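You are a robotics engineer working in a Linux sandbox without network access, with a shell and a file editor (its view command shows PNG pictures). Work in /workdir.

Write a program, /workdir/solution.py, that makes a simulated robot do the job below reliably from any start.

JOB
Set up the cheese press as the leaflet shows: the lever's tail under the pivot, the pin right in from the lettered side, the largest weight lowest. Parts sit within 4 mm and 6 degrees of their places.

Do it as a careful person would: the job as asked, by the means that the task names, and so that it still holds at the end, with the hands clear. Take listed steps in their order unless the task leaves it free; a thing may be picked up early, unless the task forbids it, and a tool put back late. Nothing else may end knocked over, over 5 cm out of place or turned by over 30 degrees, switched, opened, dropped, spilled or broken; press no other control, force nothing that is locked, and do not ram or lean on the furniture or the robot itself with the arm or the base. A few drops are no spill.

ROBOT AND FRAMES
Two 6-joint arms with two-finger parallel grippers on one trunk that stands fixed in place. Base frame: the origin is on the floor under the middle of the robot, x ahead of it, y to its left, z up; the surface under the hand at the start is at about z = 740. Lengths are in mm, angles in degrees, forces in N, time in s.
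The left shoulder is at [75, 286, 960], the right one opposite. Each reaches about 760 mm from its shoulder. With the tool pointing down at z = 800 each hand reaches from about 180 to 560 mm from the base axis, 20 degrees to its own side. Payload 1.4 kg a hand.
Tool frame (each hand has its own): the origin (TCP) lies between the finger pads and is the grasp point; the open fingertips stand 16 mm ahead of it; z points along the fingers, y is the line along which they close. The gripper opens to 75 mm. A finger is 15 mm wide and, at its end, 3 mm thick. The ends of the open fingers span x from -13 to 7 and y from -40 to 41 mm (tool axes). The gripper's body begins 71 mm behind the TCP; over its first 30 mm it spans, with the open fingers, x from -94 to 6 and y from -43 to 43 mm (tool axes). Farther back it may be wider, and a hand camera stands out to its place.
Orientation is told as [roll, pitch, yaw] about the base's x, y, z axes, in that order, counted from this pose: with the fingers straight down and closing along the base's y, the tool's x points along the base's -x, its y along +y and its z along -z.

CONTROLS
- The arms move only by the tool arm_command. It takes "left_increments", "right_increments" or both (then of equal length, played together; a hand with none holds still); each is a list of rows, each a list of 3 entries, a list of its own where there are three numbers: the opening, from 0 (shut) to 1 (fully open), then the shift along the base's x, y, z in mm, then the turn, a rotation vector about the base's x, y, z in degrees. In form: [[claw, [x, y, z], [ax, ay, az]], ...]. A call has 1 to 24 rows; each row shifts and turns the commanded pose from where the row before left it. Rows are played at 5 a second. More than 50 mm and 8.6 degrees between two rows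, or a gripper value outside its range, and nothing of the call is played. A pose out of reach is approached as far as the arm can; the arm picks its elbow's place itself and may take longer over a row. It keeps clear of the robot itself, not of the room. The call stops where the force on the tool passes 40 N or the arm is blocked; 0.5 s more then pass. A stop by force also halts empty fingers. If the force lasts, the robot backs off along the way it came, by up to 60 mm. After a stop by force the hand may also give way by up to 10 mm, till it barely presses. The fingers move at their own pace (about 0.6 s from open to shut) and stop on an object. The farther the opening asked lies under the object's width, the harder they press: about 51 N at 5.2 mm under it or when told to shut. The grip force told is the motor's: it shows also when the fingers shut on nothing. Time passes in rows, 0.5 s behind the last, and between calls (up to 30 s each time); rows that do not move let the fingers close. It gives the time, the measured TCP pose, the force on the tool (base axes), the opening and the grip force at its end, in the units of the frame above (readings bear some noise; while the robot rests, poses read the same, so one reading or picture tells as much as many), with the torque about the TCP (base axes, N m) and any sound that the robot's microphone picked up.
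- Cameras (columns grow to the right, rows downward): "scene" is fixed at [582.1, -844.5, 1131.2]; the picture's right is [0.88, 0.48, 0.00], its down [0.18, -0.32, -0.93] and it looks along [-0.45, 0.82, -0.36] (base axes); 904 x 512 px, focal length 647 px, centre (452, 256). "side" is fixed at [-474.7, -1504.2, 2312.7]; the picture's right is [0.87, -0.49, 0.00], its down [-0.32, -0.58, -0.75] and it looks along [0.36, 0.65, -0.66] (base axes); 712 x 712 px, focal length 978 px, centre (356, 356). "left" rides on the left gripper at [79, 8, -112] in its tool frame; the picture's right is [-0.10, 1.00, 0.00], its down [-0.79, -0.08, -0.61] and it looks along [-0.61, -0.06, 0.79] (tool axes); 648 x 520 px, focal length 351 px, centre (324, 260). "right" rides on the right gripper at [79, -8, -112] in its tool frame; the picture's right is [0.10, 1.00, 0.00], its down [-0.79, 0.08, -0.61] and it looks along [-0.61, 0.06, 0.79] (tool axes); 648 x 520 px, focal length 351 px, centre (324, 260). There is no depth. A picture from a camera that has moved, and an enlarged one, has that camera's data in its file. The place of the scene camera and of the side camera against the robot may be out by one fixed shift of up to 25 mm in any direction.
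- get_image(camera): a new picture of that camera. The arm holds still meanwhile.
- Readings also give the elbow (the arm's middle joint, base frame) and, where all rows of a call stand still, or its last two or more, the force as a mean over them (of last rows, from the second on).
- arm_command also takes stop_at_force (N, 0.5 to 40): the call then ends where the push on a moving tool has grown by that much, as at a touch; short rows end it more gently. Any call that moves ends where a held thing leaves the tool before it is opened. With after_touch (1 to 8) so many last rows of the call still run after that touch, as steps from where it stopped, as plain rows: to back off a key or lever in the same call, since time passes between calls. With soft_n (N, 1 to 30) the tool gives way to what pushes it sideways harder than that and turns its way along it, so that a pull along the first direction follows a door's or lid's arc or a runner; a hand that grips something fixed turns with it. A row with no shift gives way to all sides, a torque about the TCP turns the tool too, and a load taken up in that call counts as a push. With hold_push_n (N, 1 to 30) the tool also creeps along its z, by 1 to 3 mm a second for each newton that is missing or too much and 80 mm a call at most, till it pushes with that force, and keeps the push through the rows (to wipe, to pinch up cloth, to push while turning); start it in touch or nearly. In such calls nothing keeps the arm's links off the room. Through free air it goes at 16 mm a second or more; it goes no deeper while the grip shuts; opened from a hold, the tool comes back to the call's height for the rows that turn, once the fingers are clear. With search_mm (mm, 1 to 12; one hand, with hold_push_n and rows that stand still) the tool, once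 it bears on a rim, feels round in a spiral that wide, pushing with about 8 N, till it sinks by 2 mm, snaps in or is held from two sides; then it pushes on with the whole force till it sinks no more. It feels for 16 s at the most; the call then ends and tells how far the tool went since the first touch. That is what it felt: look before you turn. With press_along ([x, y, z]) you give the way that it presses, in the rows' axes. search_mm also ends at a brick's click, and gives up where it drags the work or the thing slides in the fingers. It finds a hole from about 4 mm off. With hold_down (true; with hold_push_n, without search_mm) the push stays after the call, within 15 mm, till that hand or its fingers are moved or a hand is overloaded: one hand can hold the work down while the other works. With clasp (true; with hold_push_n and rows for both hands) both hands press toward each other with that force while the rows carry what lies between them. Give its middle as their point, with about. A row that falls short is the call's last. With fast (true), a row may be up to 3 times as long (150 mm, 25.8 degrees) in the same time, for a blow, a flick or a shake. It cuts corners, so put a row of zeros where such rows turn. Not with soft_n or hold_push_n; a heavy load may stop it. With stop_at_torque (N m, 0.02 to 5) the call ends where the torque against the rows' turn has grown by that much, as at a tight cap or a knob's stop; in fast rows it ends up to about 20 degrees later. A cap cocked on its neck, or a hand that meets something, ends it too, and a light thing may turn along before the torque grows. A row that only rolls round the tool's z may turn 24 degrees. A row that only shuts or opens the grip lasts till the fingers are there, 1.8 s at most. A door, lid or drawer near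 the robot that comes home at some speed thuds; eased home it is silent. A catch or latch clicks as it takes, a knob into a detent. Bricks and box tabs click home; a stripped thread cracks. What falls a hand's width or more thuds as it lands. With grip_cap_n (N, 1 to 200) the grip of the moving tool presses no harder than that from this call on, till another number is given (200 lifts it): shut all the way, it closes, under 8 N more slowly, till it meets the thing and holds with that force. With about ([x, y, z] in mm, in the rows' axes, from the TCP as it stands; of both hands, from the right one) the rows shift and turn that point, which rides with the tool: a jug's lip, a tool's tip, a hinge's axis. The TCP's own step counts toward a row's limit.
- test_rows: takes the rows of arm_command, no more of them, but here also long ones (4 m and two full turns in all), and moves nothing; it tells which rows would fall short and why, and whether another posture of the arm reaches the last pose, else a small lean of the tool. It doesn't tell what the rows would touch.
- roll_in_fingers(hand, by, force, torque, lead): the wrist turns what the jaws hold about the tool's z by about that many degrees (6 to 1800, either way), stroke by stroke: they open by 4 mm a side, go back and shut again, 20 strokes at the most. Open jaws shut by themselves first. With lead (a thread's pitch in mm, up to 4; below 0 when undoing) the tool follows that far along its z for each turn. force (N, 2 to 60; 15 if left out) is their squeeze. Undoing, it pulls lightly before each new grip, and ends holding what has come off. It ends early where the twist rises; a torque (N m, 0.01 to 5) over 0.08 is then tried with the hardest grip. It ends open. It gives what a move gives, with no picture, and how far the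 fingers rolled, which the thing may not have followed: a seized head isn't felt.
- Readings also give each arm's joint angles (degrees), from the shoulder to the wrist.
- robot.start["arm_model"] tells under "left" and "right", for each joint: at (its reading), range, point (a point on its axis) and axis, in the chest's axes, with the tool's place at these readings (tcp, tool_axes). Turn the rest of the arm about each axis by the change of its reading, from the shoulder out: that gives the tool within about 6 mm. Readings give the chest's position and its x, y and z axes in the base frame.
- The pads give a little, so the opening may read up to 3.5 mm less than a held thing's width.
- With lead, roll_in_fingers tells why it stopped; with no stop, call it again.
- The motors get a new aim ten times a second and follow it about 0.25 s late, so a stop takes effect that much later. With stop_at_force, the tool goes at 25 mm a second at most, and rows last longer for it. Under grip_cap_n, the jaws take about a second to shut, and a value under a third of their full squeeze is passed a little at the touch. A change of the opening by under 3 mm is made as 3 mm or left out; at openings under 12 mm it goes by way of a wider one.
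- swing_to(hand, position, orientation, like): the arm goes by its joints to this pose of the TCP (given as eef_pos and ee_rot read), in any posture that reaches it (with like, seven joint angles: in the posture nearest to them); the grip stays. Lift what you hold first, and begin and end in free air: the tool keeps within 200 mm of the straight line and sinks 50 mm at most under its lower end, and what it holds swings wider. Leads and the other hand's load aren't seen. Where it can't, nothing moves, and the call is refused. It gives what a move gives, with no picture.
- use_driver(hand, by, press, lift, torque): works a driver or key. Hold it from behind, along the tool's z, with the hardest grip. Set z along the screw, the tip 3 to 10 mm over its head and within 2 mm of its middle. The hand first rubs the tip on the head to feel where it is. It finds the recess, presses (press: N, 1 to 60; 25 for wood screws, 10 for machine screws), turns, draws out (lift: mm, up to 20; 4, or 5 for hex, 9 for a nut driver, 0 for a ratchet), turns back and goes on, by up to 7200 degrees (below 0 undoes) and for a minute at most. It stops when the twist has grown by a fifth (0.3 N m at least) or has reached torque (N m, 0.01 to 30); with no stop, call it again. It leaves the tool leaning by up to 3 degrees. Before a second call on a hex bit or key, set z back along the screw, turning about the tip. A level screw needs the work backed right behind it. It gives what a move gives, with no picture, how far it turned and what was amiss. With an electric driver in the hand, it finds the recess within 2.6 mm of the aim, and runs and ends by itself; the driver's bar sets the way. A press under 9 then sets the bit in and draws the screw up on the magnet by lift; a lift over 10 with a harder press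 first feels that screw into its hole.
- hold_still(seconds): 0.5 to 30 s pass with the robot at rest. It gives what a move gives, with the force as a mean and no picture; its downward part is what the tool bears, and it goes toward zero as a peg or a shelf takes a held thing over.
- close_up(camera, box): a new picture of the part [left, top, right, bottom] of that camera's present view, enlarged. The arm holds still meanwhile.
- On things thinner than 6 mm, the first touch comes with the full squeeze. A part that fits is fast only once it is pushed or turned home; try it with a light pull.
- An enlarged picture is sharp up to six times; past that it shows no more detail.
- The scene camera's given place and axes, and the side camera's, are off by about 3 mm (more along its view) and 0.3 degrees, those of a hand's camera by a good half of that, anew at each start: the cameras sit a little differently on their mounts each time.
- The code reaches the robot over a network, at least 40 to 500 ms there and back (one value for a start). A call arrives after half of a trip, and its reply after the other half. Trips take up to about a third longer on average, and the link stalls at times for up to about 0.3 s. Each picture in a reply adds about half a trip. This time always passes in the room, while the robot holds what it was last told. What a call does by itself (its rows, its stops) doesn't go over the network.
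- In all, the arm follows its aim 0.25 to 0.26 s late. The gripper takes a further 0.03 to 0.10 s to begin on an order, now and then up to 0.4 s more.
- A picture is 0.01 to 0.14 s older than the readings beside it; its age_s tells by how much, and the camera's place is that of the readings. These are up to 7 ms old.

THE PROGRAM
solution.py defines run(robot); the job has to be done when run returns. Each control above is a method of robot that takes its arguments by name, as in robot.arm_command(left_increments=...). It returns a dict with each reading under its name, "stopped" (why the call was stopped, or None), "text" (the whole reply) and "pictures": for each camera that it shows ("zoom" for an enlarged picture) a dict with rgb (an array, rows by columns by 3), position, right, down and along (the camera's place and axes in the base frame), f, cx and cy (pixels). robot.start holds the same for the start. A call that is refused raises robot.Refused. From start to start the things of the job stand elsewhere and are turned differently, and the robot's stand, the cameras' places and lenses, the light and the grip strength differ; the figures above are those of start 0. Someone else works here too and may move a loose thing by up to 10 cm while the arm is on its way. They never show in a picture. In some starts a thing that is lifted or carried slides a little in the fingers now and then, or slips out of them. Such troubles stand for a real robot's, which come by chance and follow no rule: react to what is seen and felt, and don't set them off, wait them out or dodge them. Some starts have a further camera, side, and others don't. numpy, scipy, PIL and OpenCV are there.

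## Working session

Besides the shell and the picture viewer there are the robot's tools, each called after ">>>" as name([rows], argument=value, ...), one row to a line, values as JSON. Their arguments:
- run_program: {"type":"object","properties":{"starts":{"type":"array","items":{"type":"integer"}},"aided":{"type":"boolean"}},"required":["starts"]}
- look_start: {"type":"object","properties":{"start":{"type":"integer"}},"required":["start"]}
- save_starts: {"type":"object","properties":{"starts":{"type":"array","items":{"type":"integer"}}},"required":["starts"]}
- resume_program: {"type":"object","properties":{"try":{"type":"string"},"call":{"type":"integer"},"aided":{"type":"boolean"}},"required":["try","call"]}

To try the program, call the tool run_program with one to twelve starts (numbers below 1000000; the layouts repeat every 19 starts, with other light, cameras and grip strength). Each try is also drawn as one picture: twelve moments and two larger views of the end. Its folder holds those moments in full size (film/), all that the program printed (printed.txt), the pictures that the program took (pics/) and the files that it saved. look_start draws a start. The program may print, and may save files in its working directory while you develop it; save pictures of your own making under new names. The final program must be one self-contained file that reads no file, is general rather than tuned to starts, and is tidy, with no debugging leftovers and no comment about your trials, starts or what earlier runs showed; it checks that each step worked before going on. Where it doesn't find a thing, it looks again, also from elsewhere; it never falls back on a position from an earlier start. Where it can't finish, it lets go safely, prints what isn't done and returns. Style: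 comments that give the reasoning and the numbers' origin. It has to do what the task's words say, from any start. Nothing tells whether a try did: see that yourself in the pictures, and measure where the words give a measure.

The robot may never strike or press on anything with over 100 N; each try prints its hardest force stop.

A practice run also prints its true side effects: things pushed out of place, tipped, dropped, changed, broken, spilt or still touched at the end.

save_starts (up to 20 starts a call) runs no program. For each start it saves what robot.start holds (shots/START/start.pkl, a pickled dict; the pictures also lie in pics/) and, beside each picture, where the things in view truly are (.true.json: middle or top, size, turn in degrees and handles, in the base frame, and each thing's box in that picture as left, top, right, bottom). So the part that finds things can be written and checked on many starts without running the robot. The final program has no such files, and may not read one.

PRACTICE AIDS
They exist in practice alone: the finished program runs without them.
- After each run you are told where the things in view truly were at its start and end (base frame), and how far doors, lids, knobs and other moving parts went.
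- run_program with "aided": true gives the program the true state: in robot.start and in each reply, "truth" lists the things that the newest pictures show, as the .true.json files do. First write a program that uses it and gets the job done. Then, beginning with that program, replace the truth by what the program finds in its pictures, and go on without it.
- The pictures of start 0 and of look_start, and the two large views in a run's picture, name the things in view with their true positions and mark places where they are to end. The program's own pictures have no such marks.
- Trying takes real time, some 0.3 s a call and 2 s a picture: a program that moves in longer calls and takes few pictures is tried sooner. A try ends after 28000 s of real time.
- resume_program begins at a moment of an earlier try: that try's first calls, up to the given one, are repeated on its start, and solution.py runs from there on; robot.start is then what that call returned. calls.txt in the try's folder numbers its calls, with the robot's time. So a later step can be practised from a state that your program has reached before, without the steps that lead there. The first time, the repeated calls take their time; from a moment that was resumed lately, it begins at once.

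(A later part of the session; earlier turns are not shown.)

```bash
cd /workdir; cat src/i_arm.py src/f_world.py src/d_view.py
```

```text
# ------------------------------------------------------------------------------------------ motion

class Arm:
    """Moves one arm.

    The tool rests some millimetres off its aim and strays by about half a millimetre with each move.
    So every move is a change from the present readings, and a fine one is repeated until it is good.
    """
    QUICK, GENTLE = 34.0, 6.0   # greatest steps of a row, in mm; 5.5 mm count as a degree, as in a row's limits

    def __init__(self, robot, world, hand):
        self.robot, self.world, self.hand = robot, world, hand
        self.opening = 75.0     # what the fingers are told
        self.gripped = 0.0      # what they read when they took hold of a part
        self.force = ORIGIN     # on the tool, as last read

    def gap(self):
        return self.world.posture[self.hand][1]

    def holds(self):
        """Whether the fingers still stand about as far apart as when they took hold."""
        return self.gap() > 0.8 * self.gripped - 1.5

    def send(self, steps, **options):
        rows = [[self.opening / 75, step[:3].tolist(), step[3:].tolist()] for step in np.array(steps)]
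        try:
            reply = self.robot.arm_command(**{self.hand + '_increments': rows}, **options)
        except self.robot.Refused as refusal:
            raise Failure(f'the {self.hand} arm refuses to move ({refusal})')
        short = any('out of reach' in key for key in reply)
        if short:
            self.recall(reply)
        self.world.assume(self.world.posture_of(reply))
        self.force = np.array(reply[self.hand + '_wrist_force'])
        if short or reply['stopped']:
            raise Failure(f"the {self.hand} arm stopped short ({reply['stopped'] or 'out of reach'})")
        if not self.holds():
            raise Failure(f'the {self.hand} hand has lost its hold')

    def recall(self, reply):
        """Bring an aim that is out of reach back to the tool; otherwise each later call would end at its first row."""
        place, turn, joints = (list(reply[self.hand + key]) for key in ('_eef_pos', '_ee_rot', '_joint angles'))
        try:
            reply.update(self.robot.swing_to(hand=self.hand, position=place, orientation=turn, like=joints))
        except self.robot.Refused as refusal:
            print(f'The {self.hand} arm stays at its limit: {refusal}')

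    def follow(self, legs, pace):
        """Go along lines of joint readings, easing in and out of each, and let the arm come to rest."""
        def steps_of(joints):
            tools = self.world.chains[self.hand].tool(joints)
            return np.array([difference(a, b) for a, b in zip(tools, tools[1:])])

        calls = [[]]
        for leg in legs:
            steps = steps_of(leg)
            rows = np.pi / 2 * len(steps) * max(norm(steps[:, :3]).max(), 5.5 * norm(steps[:, 3:]).max()) / pace
            pieces = int(rows // 19) + 1    # a call has 24 rows at the most
            eased = (1 - np.cos(np.linspace(0, np.pi, int(rows / pieces) + 3))) / 2
            for piece in range(pieces if rows > 0.01 else 0):
                shares = (piece + eased) / pieces * len(steps)
                if len(calls[-1]) + len(eased) > 22:
                    calls.append([])
                calls[-1].extend(steps_of(np.transpose([np.interp(shares, range(len(leg)), joint) for joint in leg.T])))
        calls[-1].extend(np.zeros((2, 6)))
        for steps in calls:
            self.send(steps)

    def travel(self, way):
        self.follow([np.linspace(a, b, 5) for a, b in zip(way, way[1:])], self.QUICK)

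    def glide(self, tool):
        """Move the tool gently in a straight line, as far as the joints allow."""
        chain = self.world.chains[self.hand]
        line = np.array([between(self.world.pose(self.hand), tool, share) for share in np.linspace(0, 1, 7)])
        self.follow([self.world.joints_for(self.hand, line)[0].clip(chain.low + 1, chain.high - 1)], self.GENTLE)

    def lower(self):
        """Go straight down until what is held touches something."""
        with suppress(Failure):
            self.send([np.r_[-15 * Z, ORIGIN]] * 24, stop_at_force=10)

    def grip(self, opening):
        """Move the fingers; gives the opening that they come to."""
        self.opening, self.gripped = opening, 0.0
        self.send(np.zeros((4, 6)))
        return self.gap()


# ------------------------------------------------------------------------------- finding and tracking

class World(Belief):
    """Finds the things in pictures and follows them."""
    GOOD = 0.5      # true fits mostly have a quality over 0.6, chance fits under 0.4
    SURE = 0.35     # the worth of one very good fit of a whole thing, or of two fair ones

    def solids(self, view, skip):
        """All that may stand in the way, in camera axes."""
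        camera = inv(self.pose(view.camera))
        solids = [(SHAPES[name], camera @ self.pose(name), 0.5) for name in self.things() if name != skip]
        for hand in HANDS:
            joints, opening = self.posture[hand]
            solids.append((Balls(self.chains[hand].balls(joints)), camera, 5))
            if hand != skip:
                solids.append((hand_shape(opening), camera @ self.pose(hand), 1 if hand in view.camera else 4))
        return solids + [(TRUNK, camera @ self.chest, 5)]

    def fit(self, view, name):
        pose, rows = self.relative(name, view.camera)
        cov = rows @ self.cov @ rows.T + spread(0.5, 0.4)
        return Fit(view, name, pose, cov, self.solids(view, name))

    def study(self, view):
        """Correct the belief from a picture; gives the fits of all things that should show in it.

        The plainest things go first: they correct the camera and so narrow the search for the rest.
        """
        self.assume(view.posture)
        camera = inv(self.pose(view.camera))
        lengths = {name: Outline(view, SHAPES[name], camera @ self.pose(name), self.solids(view, name), 60).length
                   for name in self.things()}
        names = [name for name in sorted(lengths, key=lengths.get, reverse=True) if lengths[name] > Fit.LEAST]
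        fits = {}
        for name in names + names:
            if name not in fits or not fits[name].taken and any(fit.taken for fit in fits.values()):
                fits[name] = fit = self.fit(view, name)
                fit.taken = fit.quality > self.GOOD and self.observe(fit)
        return fits

    def floor(self, points):
        """Height of what lies under these points: table, parts board or the press's board."""
        heights = np.full(points.shape[:-1], TABLE)
        for name, (x0, x1, y, z) in FLOORS.items():
            if name in self.mean:
                local = apply(inv(self.pose(name)), points)
                heights[(local[..., 0] > x0) & (local[..., 0] < x1) & (abs(local[..., 1]) < y)] = TABLE + z
        return heights

    def uncovered(self, view, name, height):
        """1 where the picture shows the level at this height, 0 where something known is in the way."""
        camera = self.pose(view.camera)
        pixels = np.stack(np.meshgrid(*(np.arange(2, size, 5) for size in view.size)), -1)
        rays = np.dstack([(pixels - view.centre) / view.focal, np.ones(pixels.shape[:2])])
        depths = (camera[2, 3] - height) / np.maximum(-rays @ camera[2, :3], 0.05)
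        covered = hidden((rays * depths[..., None]).reshape(-1, 3), np.zeros(3), self.solids(view, name))
        return cv2.resize(np.float32(~covered).reshape(depths.shape), tuple(view.size))

    def candidates(self, view, name, search):
        """Sweep the thing over a part of the table; gives the few poses that the picture supports best."""
        shape, camera, rests = SHAPES[name], inv(self.pose(view.camera)), search.rests
        step = np.clip(shape.radius / 11, 2.5, 14)
        grid = np.meshgrid(*(spaced(a, b, step) for a, b in zip(*search.area)), TABLE + search.level)
        places = np.stack(grid, -1).reshape(-1, 3)
        if name not in (*FLOORS, 'leaflet'):
            places[:, 2] = np.maximum(places[:, 2], self.floor(places))
        mask = self.uncovered(view, name, TABLE + search.level + 12 + apply(rests[0], shape.paint)[:, 2].mean())
        tint, found = np.dstack([view.colour(name) * mask, mask]), []
        around = np.vstack([circle(r * shape.radius, 0, 0.7 * shape.radius) for r in (0.2, 0.7)]) + Z * 10
        places = places[sum(view.read(tint, view.project(apply(camera, places + side))[:, None])[:, 0, 0] for side in around) > 0]
        if not len(places):
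            return [], step
        origins, cells = apply(camera, places), places[:, :2] // max(120, 1.5 * shape.radius) @ [1, 100]
        for rest in rests:
            turned = frame(turn=camera[:3, :3]) @ rest
            skin = origins[:, None] + apply(turned, thinned(shape.paint, 16))
            coloured, seen = view.read(tint, view.project(skin)).mean(1).T
            likely = (seen > 0.25) & (coloured > 0.5 * seen)
            for cell in np.unique(cells[likely]):
                chosen = np.flatnonzero((cells == cell) & likely)
                middle = origins[chosen[norm(origins[chosen] - origins[chosen].mean(0)).argmin()]]
                outline = Outline(view, shape, frame(middle) @ turned, count=120)
                if outline.length > Fit.LEAST:
                    pixels = view.project(origins[chosen, None] + outline.points - middle)
                    scores = outline.edge_score(pixels, 0.7 * step * view.focal / norm(middle), mask)
                    scores = scores * np.sqrt(outline.share) + 0.3 * coloured[chosen] / seen[chosen]
                    found += [(scores[i], frame(places[chosen[i]]) @ rest) for i in np.argsort(-scores)[:3]]
        poses = []
        for _, pose in sorted(found, key=lambda entry: -entry[0])[:60]:
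            corners = thinned(shape.skin, 8)
            if all(norm(apply(pose, corners) - apply(other, corners)).mean() > 3 * step for other in poses):
                poses.append(pose)
        return poses[:4], step

    def find(self, name, views, searches, least=0.0, sweeps=None):
        """Search the pictures (or so many of them) for a thing, and enter it where all agree best, if well enough."""
        best, posture = None, self.posture
        for search, view in ((search, view) for search in searches for view in views[:sweeps]):
            self.assume(view.posture)
            poses, step = self.candidates(view, name, search)
            for pose in poses:
                twin, (height, tilt) = self.copy(), search.doubt
                twin.set(name, pose, spread([100, 100, height], [tilt, tilt, 8]))
                # Where it lies in the picture is known to a step, however far off the camera may be.
                twin.constrain(name, view.camera, twin.relative(name, view.camera)[0], [step, step, 3 * step], 90)
                merit = twin.support(view, name, 0.3, first=True)
                if merit:
                    merit += sum(twin.support(other, name, 0.15) for other in views if other is not view)
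                # A search with more freedom always fits a little better, so it has to do clearly better.
                if merit > least * (1.4 if best and search is not winner else 1):
                    best, least, winner = twin, merit, search
            if best and least > self.SURE:
                break
        if best:
            vars(self).update(vars(best))
        self.assume(posture)
        return best is not None

    def support(self, view, name, least, first=False):
        """Take in what a picture shows of one thing, if at least this share of it; gives how much that is worth."""
        self.assume(view.posture)
        fit = self.fit(view, name)
        taken = fit.quality > self.GOOD and fit.share > least and (not first or fit.telling()) and self.observe(fit)
        return (fit.quality - self.GOOD) * fit.share if taken else 0


# Poses in which a thing may rest, the standard deviations of its height and tilt from them, the corners of
# the area to sweep, and the height over the table of what it rests on, if that is no board.
Search = namedtuple('Search', 'rests doubt area level')
EVERYWHERE = ((120, -640), (760, 640))
# The turns by which a tall part falls over.  The lever then lies on its side, or on an edge and its collar.
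FALLS = {'mold': [90 * X], 'plunger': [90 * X, 90 * Y], 'lever': [82 * X, -82 * X]}


def rests(name, tips=(0 * X,), step=None):
    """The thing tipped by each of these turns and set on a floor, at yaws that move its rim by a search step."""
    shape, upright = SHAPES[name], not np.any(tips)
    period = 360 if not upright else 1 if name in ROUND else 180 if name == 'plunger' or 'board' in name else 360
    yaws = np.arange(0, period, step or np.clip(600 / shape.radius, 3, 10))
    poses = [spin(yaw) @ frame(turn=tip) for tip in tips for yaw in yaws]
    return [raised(pose, -apply(pose, shape.skin)[:, 2].min()) for pose in poses]


def searches(name, doubt=(2, 2), area=EVERYWHERE, level=0):
    """The ways in which a thing may lie, the likeliest first: on its foot, fallen over, or propped up."""
    found = [Search(rests(name), doubt, area, level)]
    if name in FALLS:
        found.append(Search(rests(name, FALLS[name]), np.hypot(doubt, (4, 5)), area, level))
    if name in ROUND:
        found.append(Search(rests(name, [12 * X, 24 * X, 36 * X], 30), np.hypot(doubt, (6, 7)), area, level))
    return found


# ---------------------------------------------------------------------------------------- pictures

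def thinned(rows, count):
    """At most so many rows, evenly chosen."""
    return rows[np.linspace(0, len(rows) - 1, min(count, len(rows))).astype(int)]


def hidden(points, eye, solids):
    """Which points the solids (shape, pose, margin) hide from the eye."""
    result = np.zeros(len(points), bool)
    for shape, pose, margin in solids:
        middle, rays = apply(pose, shape.middle) - eye, unit(points - eye)
        near = ~result & (norm(np.cross(rays, middle)) < shape.radius + margin)
        if near.any():
            into = inv(pose)
            result[near] = shape.hides(apply(into, points[near]), apply(into, eye), margin)
    return result


class View:
    """A picture, with the posture that the arms had when it was taken.  Points are in camera axes."""
    FAINT = 1.5     # a slope of so many Lab units a pixel counts as half an edge; grain stays under 1

    def __init__(self, camera, picture, posture):
        self.camera, self.posture = camera + ' camera', posture
        self.focal, self.centre = picture['f'], np.array([picture['cx'], picture['cy']]) - 0.5
        self.lab = cv2.cvtColor(picture['rgb'].astype(np.float32) / 255, cv2.COLOR_RGB2Lab)
        self.size = np.array(self.lab.shape[1::-1])

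    def project(self, points):
        return points[..., :2] * (self.focal / np.maximum(points[..., 2:], 1)) + self.centre

    def shows(self, points):
        pixels = self.project(points)
        return (points[..., 2] > 30) & ((pixels > 3) & (pixels < self.size - 4)).all(-1)

    @staticmethod
    def read(image, pixels, border=cv2.BORDER_CONSTANT):
        """The image's values at rows of pixels."""
        pixels = pixels.astype(np.float32)
        return np.concatenate([cv2.remap(image, pixels[i:i + 30000], None, cv2.INTER_LINEAR, borderMode=border)
                               for i in range(0, len(pixels), 30000)])

    @lru_cache(maxsize=4)
    def smooth(self, blur):
        """The picture blurred, with hue counting for more than shade."""
        return cv2.GaussianBlur(self.lab * np.float32([1, 1.5, 1.5]), (0, 0), blur)

    @lru_cache(maxsize=12)
    def field(self, blur):
        """Edge direction as cosine and sine of its double angle, of length 1 at a clear edge."""
        image = self.smooth(0.6 * blur)
        u, v = cv2.Sobel(image, -1, 1, 0) / 8, cv2.Sobel(image, -1, 0, 1) / 8
        power = (u * u + v * v).sum(2, keepdims=True) + self.FAINT ** 2 * min(1, 2.5 / blur) ** 2
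        field = np.dstack([(u * u - v * v).sum(2), (2 * u * v).sum(2)]) / power
        return cv2.GaussianBlur(field, (0, 0), 0.5 * blur)

    @lru_cache(maxsize=9)
    def colour(self, name):
        """1 where the picture has the thing's colour."""
        return cv2.inRange(cv2.GaussianBlur(self.lab, (0, 0), 1), *zip(*COLOURS[name])) / np.float32(255)

    def edge_near(self, pixels, normals, reach):
        """Offset along each normal of the nearest clear edge, and its clearness from 0 to 1."""
        blur = max(0.7, round(reach / 4, 1))
        steps = np.linspace(-reach, reach, 21)
        along, across = normals[:, None, ::-1] * [blur, -blur], normals[:, None] * blur
        line = pixels[:, None] + steps[:, None] * normals[:, None]
        rise = sum(sign * self.read(self.smooth(blur), line + sign * across + k * along, cv2.BORDER_REPLICATE)
                   for sign in (1, -1) for k in (-2, 0, 2))
        rise = norm(rise) / 3
        before, at, after = rise[:, :-2], rise[:, 1:-1], rise[:, 2:]
        clear = ((at >= before) & (at > after)) * at ** 2 / (at ** 2 + (4 * self.FAINT) ** 2)
        best = np.arange(len(at)), (clear * np.exp(-2 * (steps[1:-1] / reach) ** 2)).argmax(1)
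        vertex = 0.5 * (before - after)[best] / np.minimum((before - 2 * at + after)[best], -1e-6)
        return steps[1:-1][best[1]] + reach / 10 * vertex.clip(-1, 1), clear[best]


class Outline:
    """The edges and the skin of a shape that a picture shows, at a pose in camera axes."""

    def __init__(self, view, shape, pose, solids=(), count=400):
        edges = shape.edges_from(inv(pose)[:3, 3])
        points, tangents = apply(pose, edges[:, :3]), edges[:, 3:6] @ pose[:3, :3].T
        strides = view.project(points + shape.FINE * tangents) - view.project(points)
        length = np.cumsum(norm(strides) * view.shows(points))
        self.spacing = max(3.0, length[-1] / count)
        keep = np.flatnonzero(np.diff(length // self.spacing, prepend=0))
        eye, itself = np.zeros(3), (shape, pose, -0.3)
        keep = keep[~hidden(points[keep], eye, [itself, *solids])]
        self.points, self.weights = points[keep], edges[keep, 6]
        self.across = self.weights * (abs(edges[keep, 3]) < 0.7)    # of the edges that do not run along x
        self.normals = unit(strides[keep, ::-1] * [-1, 1])
        self.doubled = np.c_[self.normals[:, 0] ** 2 - self.normals[:, 1] ** 2, 2 * self.normals.prod(1)]
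        self.length = self.spacing * self.weights.sum()     # in pixels
        skin = apply(pose, thinned(shape.paint, count // 2))
        skin = skin[~hidden(skin, eye, [itself])]
        self.skin = skin[view.shows(skin) & ~hidden(skin, eye, solids)]
        self.share = len(self.skin) / max(len(skin), 1)     # so much of the shape is in plain view
        self.view, self.origin = view, pose[:3, 3]

    def slopes(self, points):
        """How the pixels of points move with a shift and a turn of the shape: (n, 2, 6)."""
        x, y, z = points.T
        pinhole = np.moveaxis([[1 / z, 0 * z, -x / z ** 2], [0 * z, 1 / z, -y / z ** 2]], 2, 0) * self.view.focal
        return np.dstack([pinhole, np.radians(np.cross((points - self.origin)[:, None], pinhole))])

    def normal_slopes(self):
        return np.einsum('ni,nij->nj', self.normals, self.slopes(self.points))

    def edge_score(self, pixels, blur, mask=None):
        """From -1 to 1: how well the edges, put at each row of pixels, lie along those of the picture."""
        blur = 2 ** (round(2 * np.log2(max(blur, 1))) / 2)      # in half octaves, so that fields can be reused
        field, weights = self.view.read(self.view.field(blur), pixels), self.weights / self.weights.sum()
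        if mask is None:
            return field.reshape(len(pixels), -1) @ (self.doubled * weights[:, None]).ravel()
        seen = self.view.read(mask, pixels)
        return (np.einsum('pnk,nk->pn', field, self.doubled) * seen) @ weights / np.sqrt(np.maximum(seen @ weights, 0.2))


class Fit:
    """A thing's pose in camera axes, fitted to a picture from a guess with a covariance."""
    LEAST = 40      # pixels of edge that a fit needs

    def __init__(self, view, name, guess, cov, solids):
        self.view, self.name, self.solids = view, name, solids
        self.pose, self.quality = guess, 0.0
        self.shape = solids_shape(name, view)
        if self.search(cov) and self.refine(guess, np.linalg.inv(cov)):
            self.judge()

    def trace(self, count):
        self.outline = Outline(self.view, self.shape, self.pose, self.solids, count)
        self.length, self.share = self.outline.length, self.outline.share
        return self.length > self.LEAST

    def search(self, cov):
        """Try poses at random, then ever closer round the best ones in an ever sharper picture."""
        if not self.trace(300):
            return False
        view, outline, random = self.view, self.outline, np.random.default_rng(0)
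        root = np.linalg.cholesky(cov)
        _, spreads, axes = np.linalg.svd(outline.normal_slopes() @ root, full_matrices=False)
        spreads, root = spreads / np.sqrt(len(outline.points)), root @ axes.T
        skin = thinned(outline.skin, 30)
        points = np.vstack([outline.points, skin])
        pixels, slopes = view.project(points), (outline.slopes(points) @ root).reshape(-1, len(spreads))
        blur, n = np.clip(spreads[0] / 2.5, 1.4, 8), len(outline.points)
        tries = 1.4 * random.normal(size=(int(np.clip(150 * np.prod(1 + spreads / blur), 400, 5000)), len(spreads)))
        for blur in np.maximum(blur / 1.6 ** np.arange(2 + int(np.log(blur / 1.4) / np.log(1.6))), 1.4):
            moved = pixels + (tries @ slopes.T).reshape(len(tries), -1, 2)
            score = outline.edge_score(moved[:, :n], blur) - 0.004 * (tries ** 2).sum(1)
            if len(skin):
                score += 0.2 * view.read(view.colour(self.name), moved[:, n:]).mean(1)
            best = tries[np.argsort(-score)[:25]]
            jitter = random.normal(size=(24, *best.shape)) * np.minimum(0.6, 0.5 * blur / (spreads + 1e-9))
            tries = np.vstack([best, *(best + jitter)])
        self.pose = nudged(self.pose, root @ best[0])
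        return True

    def refine(self, guess, stiffness):
        """Pull the outline onto the nearest edges; keep the equations for the filter."""
        for reach in (4, 3, 2.5, 2.5):
            if not self.trace(500):
                return False
            outline = self.outline
            # Edges are found to half a pixel, and the models are true to 0.25 mm.
            noise = np.hypot(0.5, 0.25 * self.view.focal / np.median(outline.points[:, 2]))
            reach *= max(1, noise / 0.8)
            offsets, clear = self.view.edge_near(self.view.project(outline.points), outline.normals, reach)
            weights = outline.weights * clear / (1 + (2.5 * offsets / reach) ** 2) ** 2
            # Neighbours along an edge err alike, so all points together count as 40 at the most.
            weights = np.sqrt(weights / (1 + weights.sum() / 40))[:, None] / noise
            rows = np.linalg.qr(weights * np.c_[outline.normal_slopes(), offsets], mode='r')
            self.slopes, self.offsets, self.at = rows[:6, :6], rows[:6, 6], self.pose
            pull = self.slopes.T @ self.offsets - stiffness @ difference(guess, self.pose)
            self.pose = nudged(self.pose, np.linalg.solve(self.slopes.T @ self.slopes + stiffness, pull))
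        self.met = clear * np.exp(-(offsets / (2 * noise)) ** 2)
        return True

    def judge(self):
        view, outline = self.view, self.outline
        self.edges = np.average(self.met, weights=outline.weights)
        self.aligned = outline.edge_score(view.project(outline.points)[None], 1.4)[0]
        self.colour = view.read(view.colour(self.name), view.project(outline.skin)[None]).mean() if len(outline.skin) > 4 else 0.5
        self.quality = (self.edges + self.aligned) / 2 * min(1, 0.6 + self.colour)

    def telling(self):
        """The lever's bar fits anywhere along itself and either way round; only its spike and its ends tell."""
        across = self.outline.across
        return self.name != 'lever' or across.sum() * self.outline.spacing > 100 and self.met @ across > 0.45 * across.sum()


def solids_shape(name, view):
    return hand_shape(view.posture[name][1]) if name in HANDS else SHAPES[name]
```

```bash
cd /workdir; cat src/b_models.py src/e_belief.py
```

```text
# ------------------------------------------------------------------------------------------ models
# All sizes of the kit and of the hand were measured in enlarged pictures.  A thing's origin is the
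# middle of its foot, unless its function says otherwise.

def rectangle(x0, x1, y, z):
    return [[x0, -y, z], [x1, -y, z], [x1, y, z], [x0, y, z]]


def base_shape():
    """Origin on the table under the mold's axis; x runs along the lever, the lettered side is -y."""
    s = Shape().box([-109.7, -75, 0], [210.8, 75, 21], 12)
    s.path(rectangle(-109.7, 210.8, 75, 20.8), closed=True).path(rectangle(-109.7, 210.6, 74.8, 0), 0.3, True)
    # The post: its slot is 18 wide, begins at z = 127 and has a back wall at x = -98.
    s.box([-110, -24.5, 22], [-70, 24.5, 127], 10).box([-110, -9, 127], [-98, 9, 185], 10)
    s.box([-110, -24.5, 127], [-70, -9, 185], 10).box([-110, 9, 127], [-70, 24.5, 185], 10)
    half = [(-110, 24.5), (-70, 24.5), (-70, 9), (-98, 9)]
    s.path([[x, y, 185] for x, y in half] + [[x, -y, 185] for x, y in half[::-1]], closed=True)
    s.path([[-70, -9, 127], [-70, 9, 127]])
    pivot = frame([-83, 0, 168.5]) @ ALONG_Y
    s.tube(0, 5, -26.5, 26.5, pivot).side(5, -9, 5, 9, pivot)
    for sign in (1, -1):
        s.ring(5, sign * 26.3, 1.0, pivot)
        for x, y in half[:3]:
            s.path([[x, sign * y, 22], [x, sign * y, 185]], 1.0 if y > 9 else 0.5)
        for x in (-47.4, 47.4):
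            peg = frame([x, sign * 47.4, 0])
            s.tube(0, 4, 22, 31, peg).side(4, 22, 4, 30.5, peg).ring(4, 22, 0.5, peg).ring(3.7, 30.4, 0.5, peg)
    return s


def pan_shape():
    s = Shape().drum(59, 62.1, 3.7, 18.7).tube(0, 59.5, 0, 4.5)
    return s.ring(59.1, 18.4).ring(58.9, 4.5, 0.3)


def plate_shape():
    s = Shape().drum(0, 57.4, 1.5, 5.8).drum(48, 50.9, 5.9, 21)
    return s.ring(48.2, 20.6, 0.6).ring(47.8, 5.9, 0.3)


def mold_shape():
    """The curd fills it up to z = 45."""
    s = Shape().drum(42.8, 46.5, 1, 68.6, 0.6).tube(0, 44, 0, 45)
    return s.ring(42.7, 67.4, 0.5)


def follower_shape():
    return Shape().drum(0, 42, 0.6, 12.1).drum(11.3, 20, 12.3, 36.2).ring(11.2, 34.8).ring(12.8, 36.2, 0.3)


def plunger_shape():
    """The lever passes along x; the holes lie along y at z = 62."""
    s = Shape().drum(0, 11, 0, 38).box([-13.7, -17, 38], [13.7, 17, 50])
    s.box([-13.7, -17, 50], [13.7, -8.7, 76]).box([-13.7, 8.7, 50], [13.7, 17, 76])
    half = [(17, 38), (17, 76), (8.7, 76), (8.7, 50)]
    fork = half + [(-y, z) for y, z in half[::-1]]
    for x in (-13.7, 13.7):
        s.path([[x, y, z] for y, z in fork], closed=True)
    for y, z in fork:
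        s.path([[-13.7, y, z], [13.7, y, z]])
    for y in (-17, -8.7, 8.7, 17):
        s.ring(4.0, y, 1.5, frame([0, 0, 62]) @ ALONG_Y)
    return s


def lever_shape():
    """Origin under its hole, x from the tail to the spike.  Its long edges weigh less: they fit either way round."""
    profile = [(195, 0), (195, 24), (-93.3, 24), (-97, 20), (-97, 0)]
    s = Shape().box([-93.3, -8, 0], [195, 8, 24]).hull([[x, y, z] for x, z in profile[2:] + [(-92, 0)] for y in (-8, 8)])
    for x, z in profile[:4]:
        s.path([[x, -8, z], [x, 8, z]], 1.0 if x > 0 else 0.6)
    for y in (-8, 8):
        for (x0, z0), (x1, z1), weight in zip(profile, profile[1:] + profile[:1], (1.0, 0.4, 0.6, 0.8, 0.25)):
            s.path([[x0, y, z0], [x1, y, z1]], weight)
        s.ring(4.3, y, 1.5, frame([0, 0, 12]) @ ALONG_Y)
    spike = frame([SPIKE, 0, 0])
    s.drum(0, 15, 24, 26, 0, spike).tube(0, 4, 26, 72, spike).side(4, 26, 4, 72, spike)
    return s.ring(2.2, 74, 0.6, spike)


def pin_shape():
    """Origin on its axis under the head, x towards the tip.  The head's flats face z, and its ends are bevelled."""
    a = np.radians(np.arange(0, 360, 60))
    rings = [np.c_[np.full(6, x), r * np.cos(a), r * np.sin(a)]
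             for x, r in ((-18, 9.6), (0, 9.6), (-17.2, 10.4), (-0.8, 10.4))]
    s = Shape().hull(np.vstack(rings)).path(rings[0], closed=True).path(rings[1], closed=True)
    for p, q in zip(*rings[2:]):
        s.path([p, q])
    s.skin = np.vstack([s.skin] + [rings[2] * [0, 0.99, 0.99] + x * X for x in (-15, -12, -9, -6, -3)])
    s.paint = s.skin[24:]   # the shank is of steel
    s.tube(0, 3.4, 0, 37, ALONG_X).tube(0, 1.4, 37, 42, ALONG_X).ring(1.4, 42, 1.5, ALONG_X)
    return s.side(3.4, 0, 3.4, 37, ALONG_X).side(3.4, 37, 1.4, 42, ALONG_X)


def weight_shape(radius):
    return Shape().drum(4.5, radius, 0, 14).ring(4.5, 12.5).ring(5.7, 14, 0.5)


def board_shape():
    s = Shape().box([-110, -150, 0], [110, 150, 10], 20)
    return s.path(rectangle(-110, 110, 150, 9.7), closed=True).path(rectangle(-110, 110, 150, 0.3), 0.3, True)


def holder_shape():
    """The ring on the right parts board that the plunger may stand in."""
    return Shape().drum(12, 20, 0, 14).ring(12, 14)


def leaflet_shape():
    """Origin under the middle of the sheet's lower edge; the sheet leans back along x."""
    sheet = np.array([[0, -210, 4], [0, 210, 4], [151, 210, 264], [151, -210, 264]], float)
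    s = Shape().hull(np.vstack([sheet, [[193, y, 0] for y in (-210, 0, 210)]])).path(sheet, closed=True)
    s.paint = np.array([[151 * h, y, 5 + 260 * h] for h in spaced(0.03, 0.97, 0.08) for y in spaced(-203, 203, 30)])
    return s


@lru_cache(maxsize=8)
def hand_shape(opening):
    """What the hand hides and shows, in the tool frame; a finger is a thin triangle with its back towards -x."""
    s = Shape().box([-100, -45, -100], [10, 45, -64], 40).tube(0, 32, -190, -100, frame([-45, 0, 0]))
    back = [(5.3, 0, 15.8), (-5.6, 0, 15.8), (-19, 0, 0.3), (-29.2, 0, -16), (-42, 0, -35.7)]
    side = [(5.3, 3.2, 13.8), (6.8, 5.6, -7.7), (7.4, 7, -15.7), (9.8, 17.8, -47.7)]
    waist = [back[3], side[2], (7.4, 0, -16), (-29.2, 3, -16)]
    root = [(10, 0, -64), (10, 22.5, -62), (-60, 0, -64), (-60, 22, -64)]
    for sign in (1, -1):
        tip, middle, end, back_edge, side_edge = ((np.array(corners) + Y * opening / 2) * [1, sign, 1]
                                                  for corners in (back[:3] + side[:2], waist, root, back, side))
        s.hull(np.vstack([tip, middle])).hull(np.vstack([middle, end])).path(back_edge).path(side_edge)
    return s


def hand_balls(opening, side):
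    """The hand with its camera as balls (x, y, z, radius) in the tool frame."""
    balls = []
    for z in (14.2, 11, 7, 2, -3, -9, -16, -24, -33, -43, -55):
        half = np.interp(-z, [-14, 8, 16, 55], [1.6, 2.8, 3.5, 11])
        back = np.interp(-z, [-15.8, -0.3, 16, 29, 40, 45], [-6, -19.5, -32, -50, -72, -96])
        front = np.interp(-z, [-14, 55], [5.3, 10])
        for x in spaced(back + half, front - half, max(5, 2 * half)):
            balls += [(x, sign * (opening / 2 + half), z, half) for sign in (1, -1)]
    balls += [(x, y, -80, 18) for x in (-90, -63, -37, -10) for y in (-33, 0, 33)]
    balls += [(-45, 0, z, 33) for z in (-115, -145, -175)] + [(-90, 0, -110, 20)]
    balls += [(x, 4 * side, -125, 8) for x in (0, 15, 30, 45, 60, 72)] + [(89, 9 * side, -123, 18)]
    return np.array(balls, float)


SPIKE = 170.0   # the spike's place along the lever
WEIGHTS = {'large weight': 29.0, 'medium weight': 24.0, 'small weight': 19.0}
SHAPES = {'base': base_shape(), 'pan': pan_shape(), 'plate': plate_shape(), 'mold': mold_shape(),
          'follower': follower_shape(), 'plunger': plunger_shape(), 'lever': lever_shape(), 'pin': pin_shape(),
          **{name: weight_shape(radius) for name, radius in WEIGHTS.items()},
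          'left board': board_shape(), 'right board': board_shape(), 'holder': holder_shape(),
          'leaflet': leaflet_shape()}
ROUND = ('pan', 'plate', 'mold', 'follower', 'holder', *WEIGHTS)
FLOORS = {'left board': (-110, 110, 150, 10), 'right board': (-110, 110, 150, 10), 'base': (-110, 210, 75, 22)}
# The blocks on the parts boards that the lever and the pin lie on or between, in the axes of those two.
RESTS = {'lever': Shape().box([-60, -17, 0], [-40, 17, 8]).box([100, -17, 0], [120, 17, 8]),
         'pin': Shape().box([21, -12, -9], [29, 12, -3.5])}
# The beam with the mast and the feet of both arms on it, in the chest's axes.  The beam is drawn 22 mm
# too large, because the robot's own guard keeps the hands that far from it.
TRUNK = Shape().box([-162, -472, -182], [162, 472, -73], 200).tube(0, 35, -95, 520)
TRUNK.tube(0, 55, -95, 40, frame([60, 300, 0])).tube(0, 55, -95, 40, frame([60, -300, 0]))

# Colours as ranges of CIE L, a, b, wide enough for shade and for a camera's cast.  The table
# (a about -9) falls into none of them.
WOOD, GREY = ((25, 100), (-6, 14), (7, 45)), ((30, 100), (-4.5, 5), (-14, 13))
IRON, BROWN = ((8, 80), (-4.5, 5), (-16, 7)), ((12, 88), (5, 45), (3, 55))
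BLUE, BRASS = ((8, 80), (-12, 25), (-70, -14)), ((20, 100), (-18, 18), (28, 95))
ANY = ((0, 100), (-128, 128), (-128, 128))
COLOURS = {'base': WOOD, 'pan': GREY, 'plate': BLUE, 'mold': GREY, 'follower': BROWN, 'plunger': WOOD,
           'lever': BROWN, 'pin': BRASS, **{name: IRON for name in WEIGHTS}, 'left board': WOOD,
           'right board': WOOD, 'holder': BROWN, 'leaflet': GREY, 'left': ANY, 'right': ANY}


# ------------------------------------------------------------------------------------------ belief

def tool_pose(reading, hand):
    turn = Rotation.from_euler('xyz', reading[hand + '_ee_rot'], degrees=True).as_matrix()
    return frame(reading[hand + '_eef_pos'], turn @ DOWN)


def camera_pose(picture):
    return frame(picture['position'], np.transpose([picture['right'], picture['down'], picture['along']]))


def spread(shift, turn):
    """Covariance of a pose from the standard deviations (one or three) of its shift and its turn."""
    return np.diag(np.r_[np.ones(3) * shift, np.ones(3) * turn] ** 2)


class Belief:
    """A Kalman filter over a tree of poses: things, tools and cameras, each given against its parent.

    A tool hangs on its arm's root by the joint readings, which are off by an offset and by a sag that
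    grows with the load's lever.  What these two do not explain is the tool's own small pose.
    """
    WOBBLE = spread(1.0, 0.25)  # what was left when such a model was fitted to pictures of the kit
    GATE = 45.0                 # chi-square of up to six values; past it a measurement is no mere noise

    def __init__(self, start):
        self.chest = frame(start['chest position'], np.transpose(start['chest axes']))
        self.chains = {hand: Chain(start['arm_model'][hand], self.chest) for hand in HANDS}
        self.posture = self.posture_of(start)
        self.mean, self.parent, self.slot, self.cov = {}, {}, {}, np.zeros((0, 0))
        # Spreads follow the task's figures for the cameras and the readings.
        self.set('scene camera', camera_pose(start['pictures']['scene']), spread(15, 0.3))
        for hand, side in HANDS.items():
            self.set(hand + ' root', frame(), spread(6, 0.3))
            self.set(hand + ' offsets', np.zeros(6), spread(1.2, 3))
            self.set(hand + ' sag', np.zeros(6), spread(0.5, 0.5))
            self.set(hand, frame(), self.WOBBLE)
            mount = inv(tool_pose(start, hand)) @ camera_pose(start['pictures'][hand])
            self.set(hand + ' camera', mount, spread(1.8, 0.2), hand)
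            # The tool's place is read about right in the middle of the work, whatever the offsets are.
            middle = frame([400, 300 * side, 880], DOWN)
            twists = self.jacobian(hand, self.chains[hand].solve(middle)[0])
            moves = twists[:3] + np.cross(twists[3:].T, middle[:3, 3]).T
            root = self.slot[hand + ' root'][:3]
            moves[:, root] = 0
            self.transform(root, np.eye(len(self.cov))[root] - moves)

    def posture_of(self, reading):
        """Joint angles and opening of each arm; the pose is read more finely than the joints are."""
        return {hand: (self.chains[hand].solve(tool_pose(reading, hand))[0], reading[hand + '_opening'])
                for hand in HANDS}

    def assume(self, posture):
        """Take up a new posture.

        A tool's own small pose is forgotten over some 15 degrees of joint travel, and a part of it
        (the 0.3 mm of noise in the readings) with any move.
        """
        for hand in HANDS:
            travel = np.abs(posture[hand][0] - self.posture[hand][0]).max()
            kept = 0.95 * np.exp(-travel / 15) if travel > 0.005 else 1.0
            self.mean[hand] = between(frame(), self.mean[hand], kept)
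            self.transform(self.slot[hand], kept * np.eye(len(self.cov))[self.slot[hand]])
            self.loosen(hand, (1 - kept ** 2) * self.WOBBLE)
        self.posture = posture

    def set(self, node, mean, cov, parent=None):
        """Enter a node anew, unrelated to the others."""
        if node not in self.slot:
            self.slot[node] = len(self.cov) + np.arange(6)
            self.cov = block_diag(self.cov, cov)
        self.cov[self.slot[node]] = self.cov[:, self.slot[node]] = 0
        self.mean[node], self.parent[node] = mean, parent
        self.loosen(node, cov)

    def loosen(self, node, cov, about=None):
        """Add doubt to a node's pose; its turn is about the node's origin, or about this point of its parent."""
        if about is not None:
            lever = twist_map(about - self.mean[node][:3, 3], np.eye(3))
            lever[3:, 3:] = np.eye(3)
            cov = lever @ cov @ lever.T
        self.cov[np.ix_(self.slot[node], self.slot[node])] += cov

    def transform(self, slots, rows):
        """Make these errors linear functions of all errors."""
        self.cov[slots] = rows @ self.cov
        self.cov[:, slots] = self.cov @ rows.T

    def copy(self):
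        twin = copy.copy(self)
        twin.mean, twin.parent, twin.slot, twin.cov = dict(self.mean), dict(self.parent), dict(self.slot), self.cov.copy()
        return twin

    def things(self):
        return [name for name in self.mean if name in SHAPES]

    def levers(self, hand, joints):
        """The lever of a load at the tool about each joint, in units of 400 mm."""
        points, axes = self.chains[hand].lines(joints)
        return (np.cross(self.chains[hand].tool(joints)[..., None, :3, 3] - points, -Z) * axes).sum(-1) / 400

    def bent(self, hand, joints):
        """The true joint angles for these readings."""
        return joints + self.mean[hand + ' offsets'] + self.mean[hand + ' sag'] * self.levers(hand, joints)

    def flange(self, hand, joints=None):
        joints = self.posture[hand][0] if joints is None else joints
        return self.mean[hand + ' root'] @ self.chains[hand].tool(self.bent(hand, joints))

    def joints_for(self, hand, poses):
        """The joint readings at which the tool truly has these poses, and the reach to spare."""
        true, spare = self.chains[hand].solve(inv(self.mean[hand + ' root']) @ poses @ inv(self.mean[hand]))
        joints = true - self.mean[hand + ' offsets']
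        return joints + true - self.bent(hand, joints), spare

    def parent_pose(self, node):
        return self.flange(node) if node in HANDS else self.pose(self.parent[node])

    def pose(self, node):
        return frame() if node is None else self.parent_pose(node) @ self.mean[node]

    def jacobian(self, node, joints=None):
        """Maps the errors of all nodes to this node's twist about the origin."""
        if node is None:
            return np.zeros((6, len(self.cov)))
        if node in HANDS:
            joints = self.posture[node][0] if joints is None else joints
            parent, root = self.flange(node, joints), self.mean[node + ' root']
            points, axes = self.chains[node].lines(self.bent(node, joints))
            points, axes = apply(root, points), np.radians(axes @ root[:3, :3].T)
            twists = self.jacobian(node + ' root')
            twists[:, self.slot[node + ' offsets']] = np.c_[np.cross(points, axes), axes].T
            twists[:, self.slot[node + ' sag']] = twists[:, self.slot[node + ' offsets']] * self.levers(node, joints)
        else:
            parent, twists = self.parent_pose(node), self.jacobian(self.parent[node])
        twists[:, self.slot[node]] = twist_map(apply(parent, self.mean[node][:3, 3]), parent[:3, :3])
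        return twists

    def relative(self, node, other):
        """A node's pose in another's axes, and the map from all errors to its shift and turn there."""
        pose, base = self.pose(node), self.pose(other)
        twists = self.jacobian(node) - self.jacobian(other)
        return inv(base) @ pose, np.linalg.solve(twist_map(pose[:3, 3], base[:3, :3]), twists)

    def attach(self, node, parent):
        """From now on the node moves with this parent."""
        self.mean[node], rows = self.relative(node, parent)
        self.parent[node] = parent
        self.transform(self.slot[node], rows)

    def relabel(self, node, likeness):
        """Turn a node's axes by one of its symmetries; what rests on it stays where it is."""
        children = [child for child in self.parent if self.parent[child] == node]
        for child in children:
            self.attach(child, None)
        self.mean[node] = self.mean[node] @ likeness
        for child in children:
            self.attach(child, node)

    def update(self, node, other, at, slopes, offsets, noise):
        """Take in: slopes @ (the node's pose in the other's axes, less `at`) = offsets.  False if unlikely."""
        before = self.mean
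        for rounds in range(3):
            pose, rows = self.relative(node, other)
            rows = slopes @ rows
            miss = offsets - slopes @ difference(at, pose) + (rows @ step if rounds else 0)
            weight = np.linalg.inv(rows @ self.cov @ rows.T + noise)
            gain = self.cov @ rows.T @ weight
            step = gain @ miss
            self.mean = {key: (nudged if mean.ndim == 2 else np.add)(mean, step[self.slot[key]])
                         for key, mean in before.items()}
        self.surprise = miss @ weight @ miss
        if self.surprise > self.GATE:
            self.mean = before
            return False
        self.cov = self.cov - gain @ rows @ self.cov
        self.cov = (self.cov + self.cov.T) / 2
        return True

    def observe(self, fit):
        """Take in a fit.  Its edges share errors of light and model, which more edges do not lessen."""
        distance = norm(fit.at[:3, 3])
        sight = unit(fit.at[:3, 3])
        floor = spread(0.1 + 0.2 * distance / fit.view.focal, np.degrees(0.25 / fit.shape.radius))
        floor[:3, :3] += np.outer(sight, sight) * (0.2 * distance / fit.shape.radius) ** 2
        noise = np.eye(6) + fit.slopes @ floor @ fit.slopes.T
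        return self.update(fit.name, fit.view.camera, fit.at, fit.slopes, fit.offsets, noise)

    def constrain(self, node, other, pose, shift, turn):
        """Take in that the node has this pose in the other's axes, within these standard deviations."""
        return self.update(node, other, pose, np.eye(6), np.zeros(6), spread(shift, turn))
```

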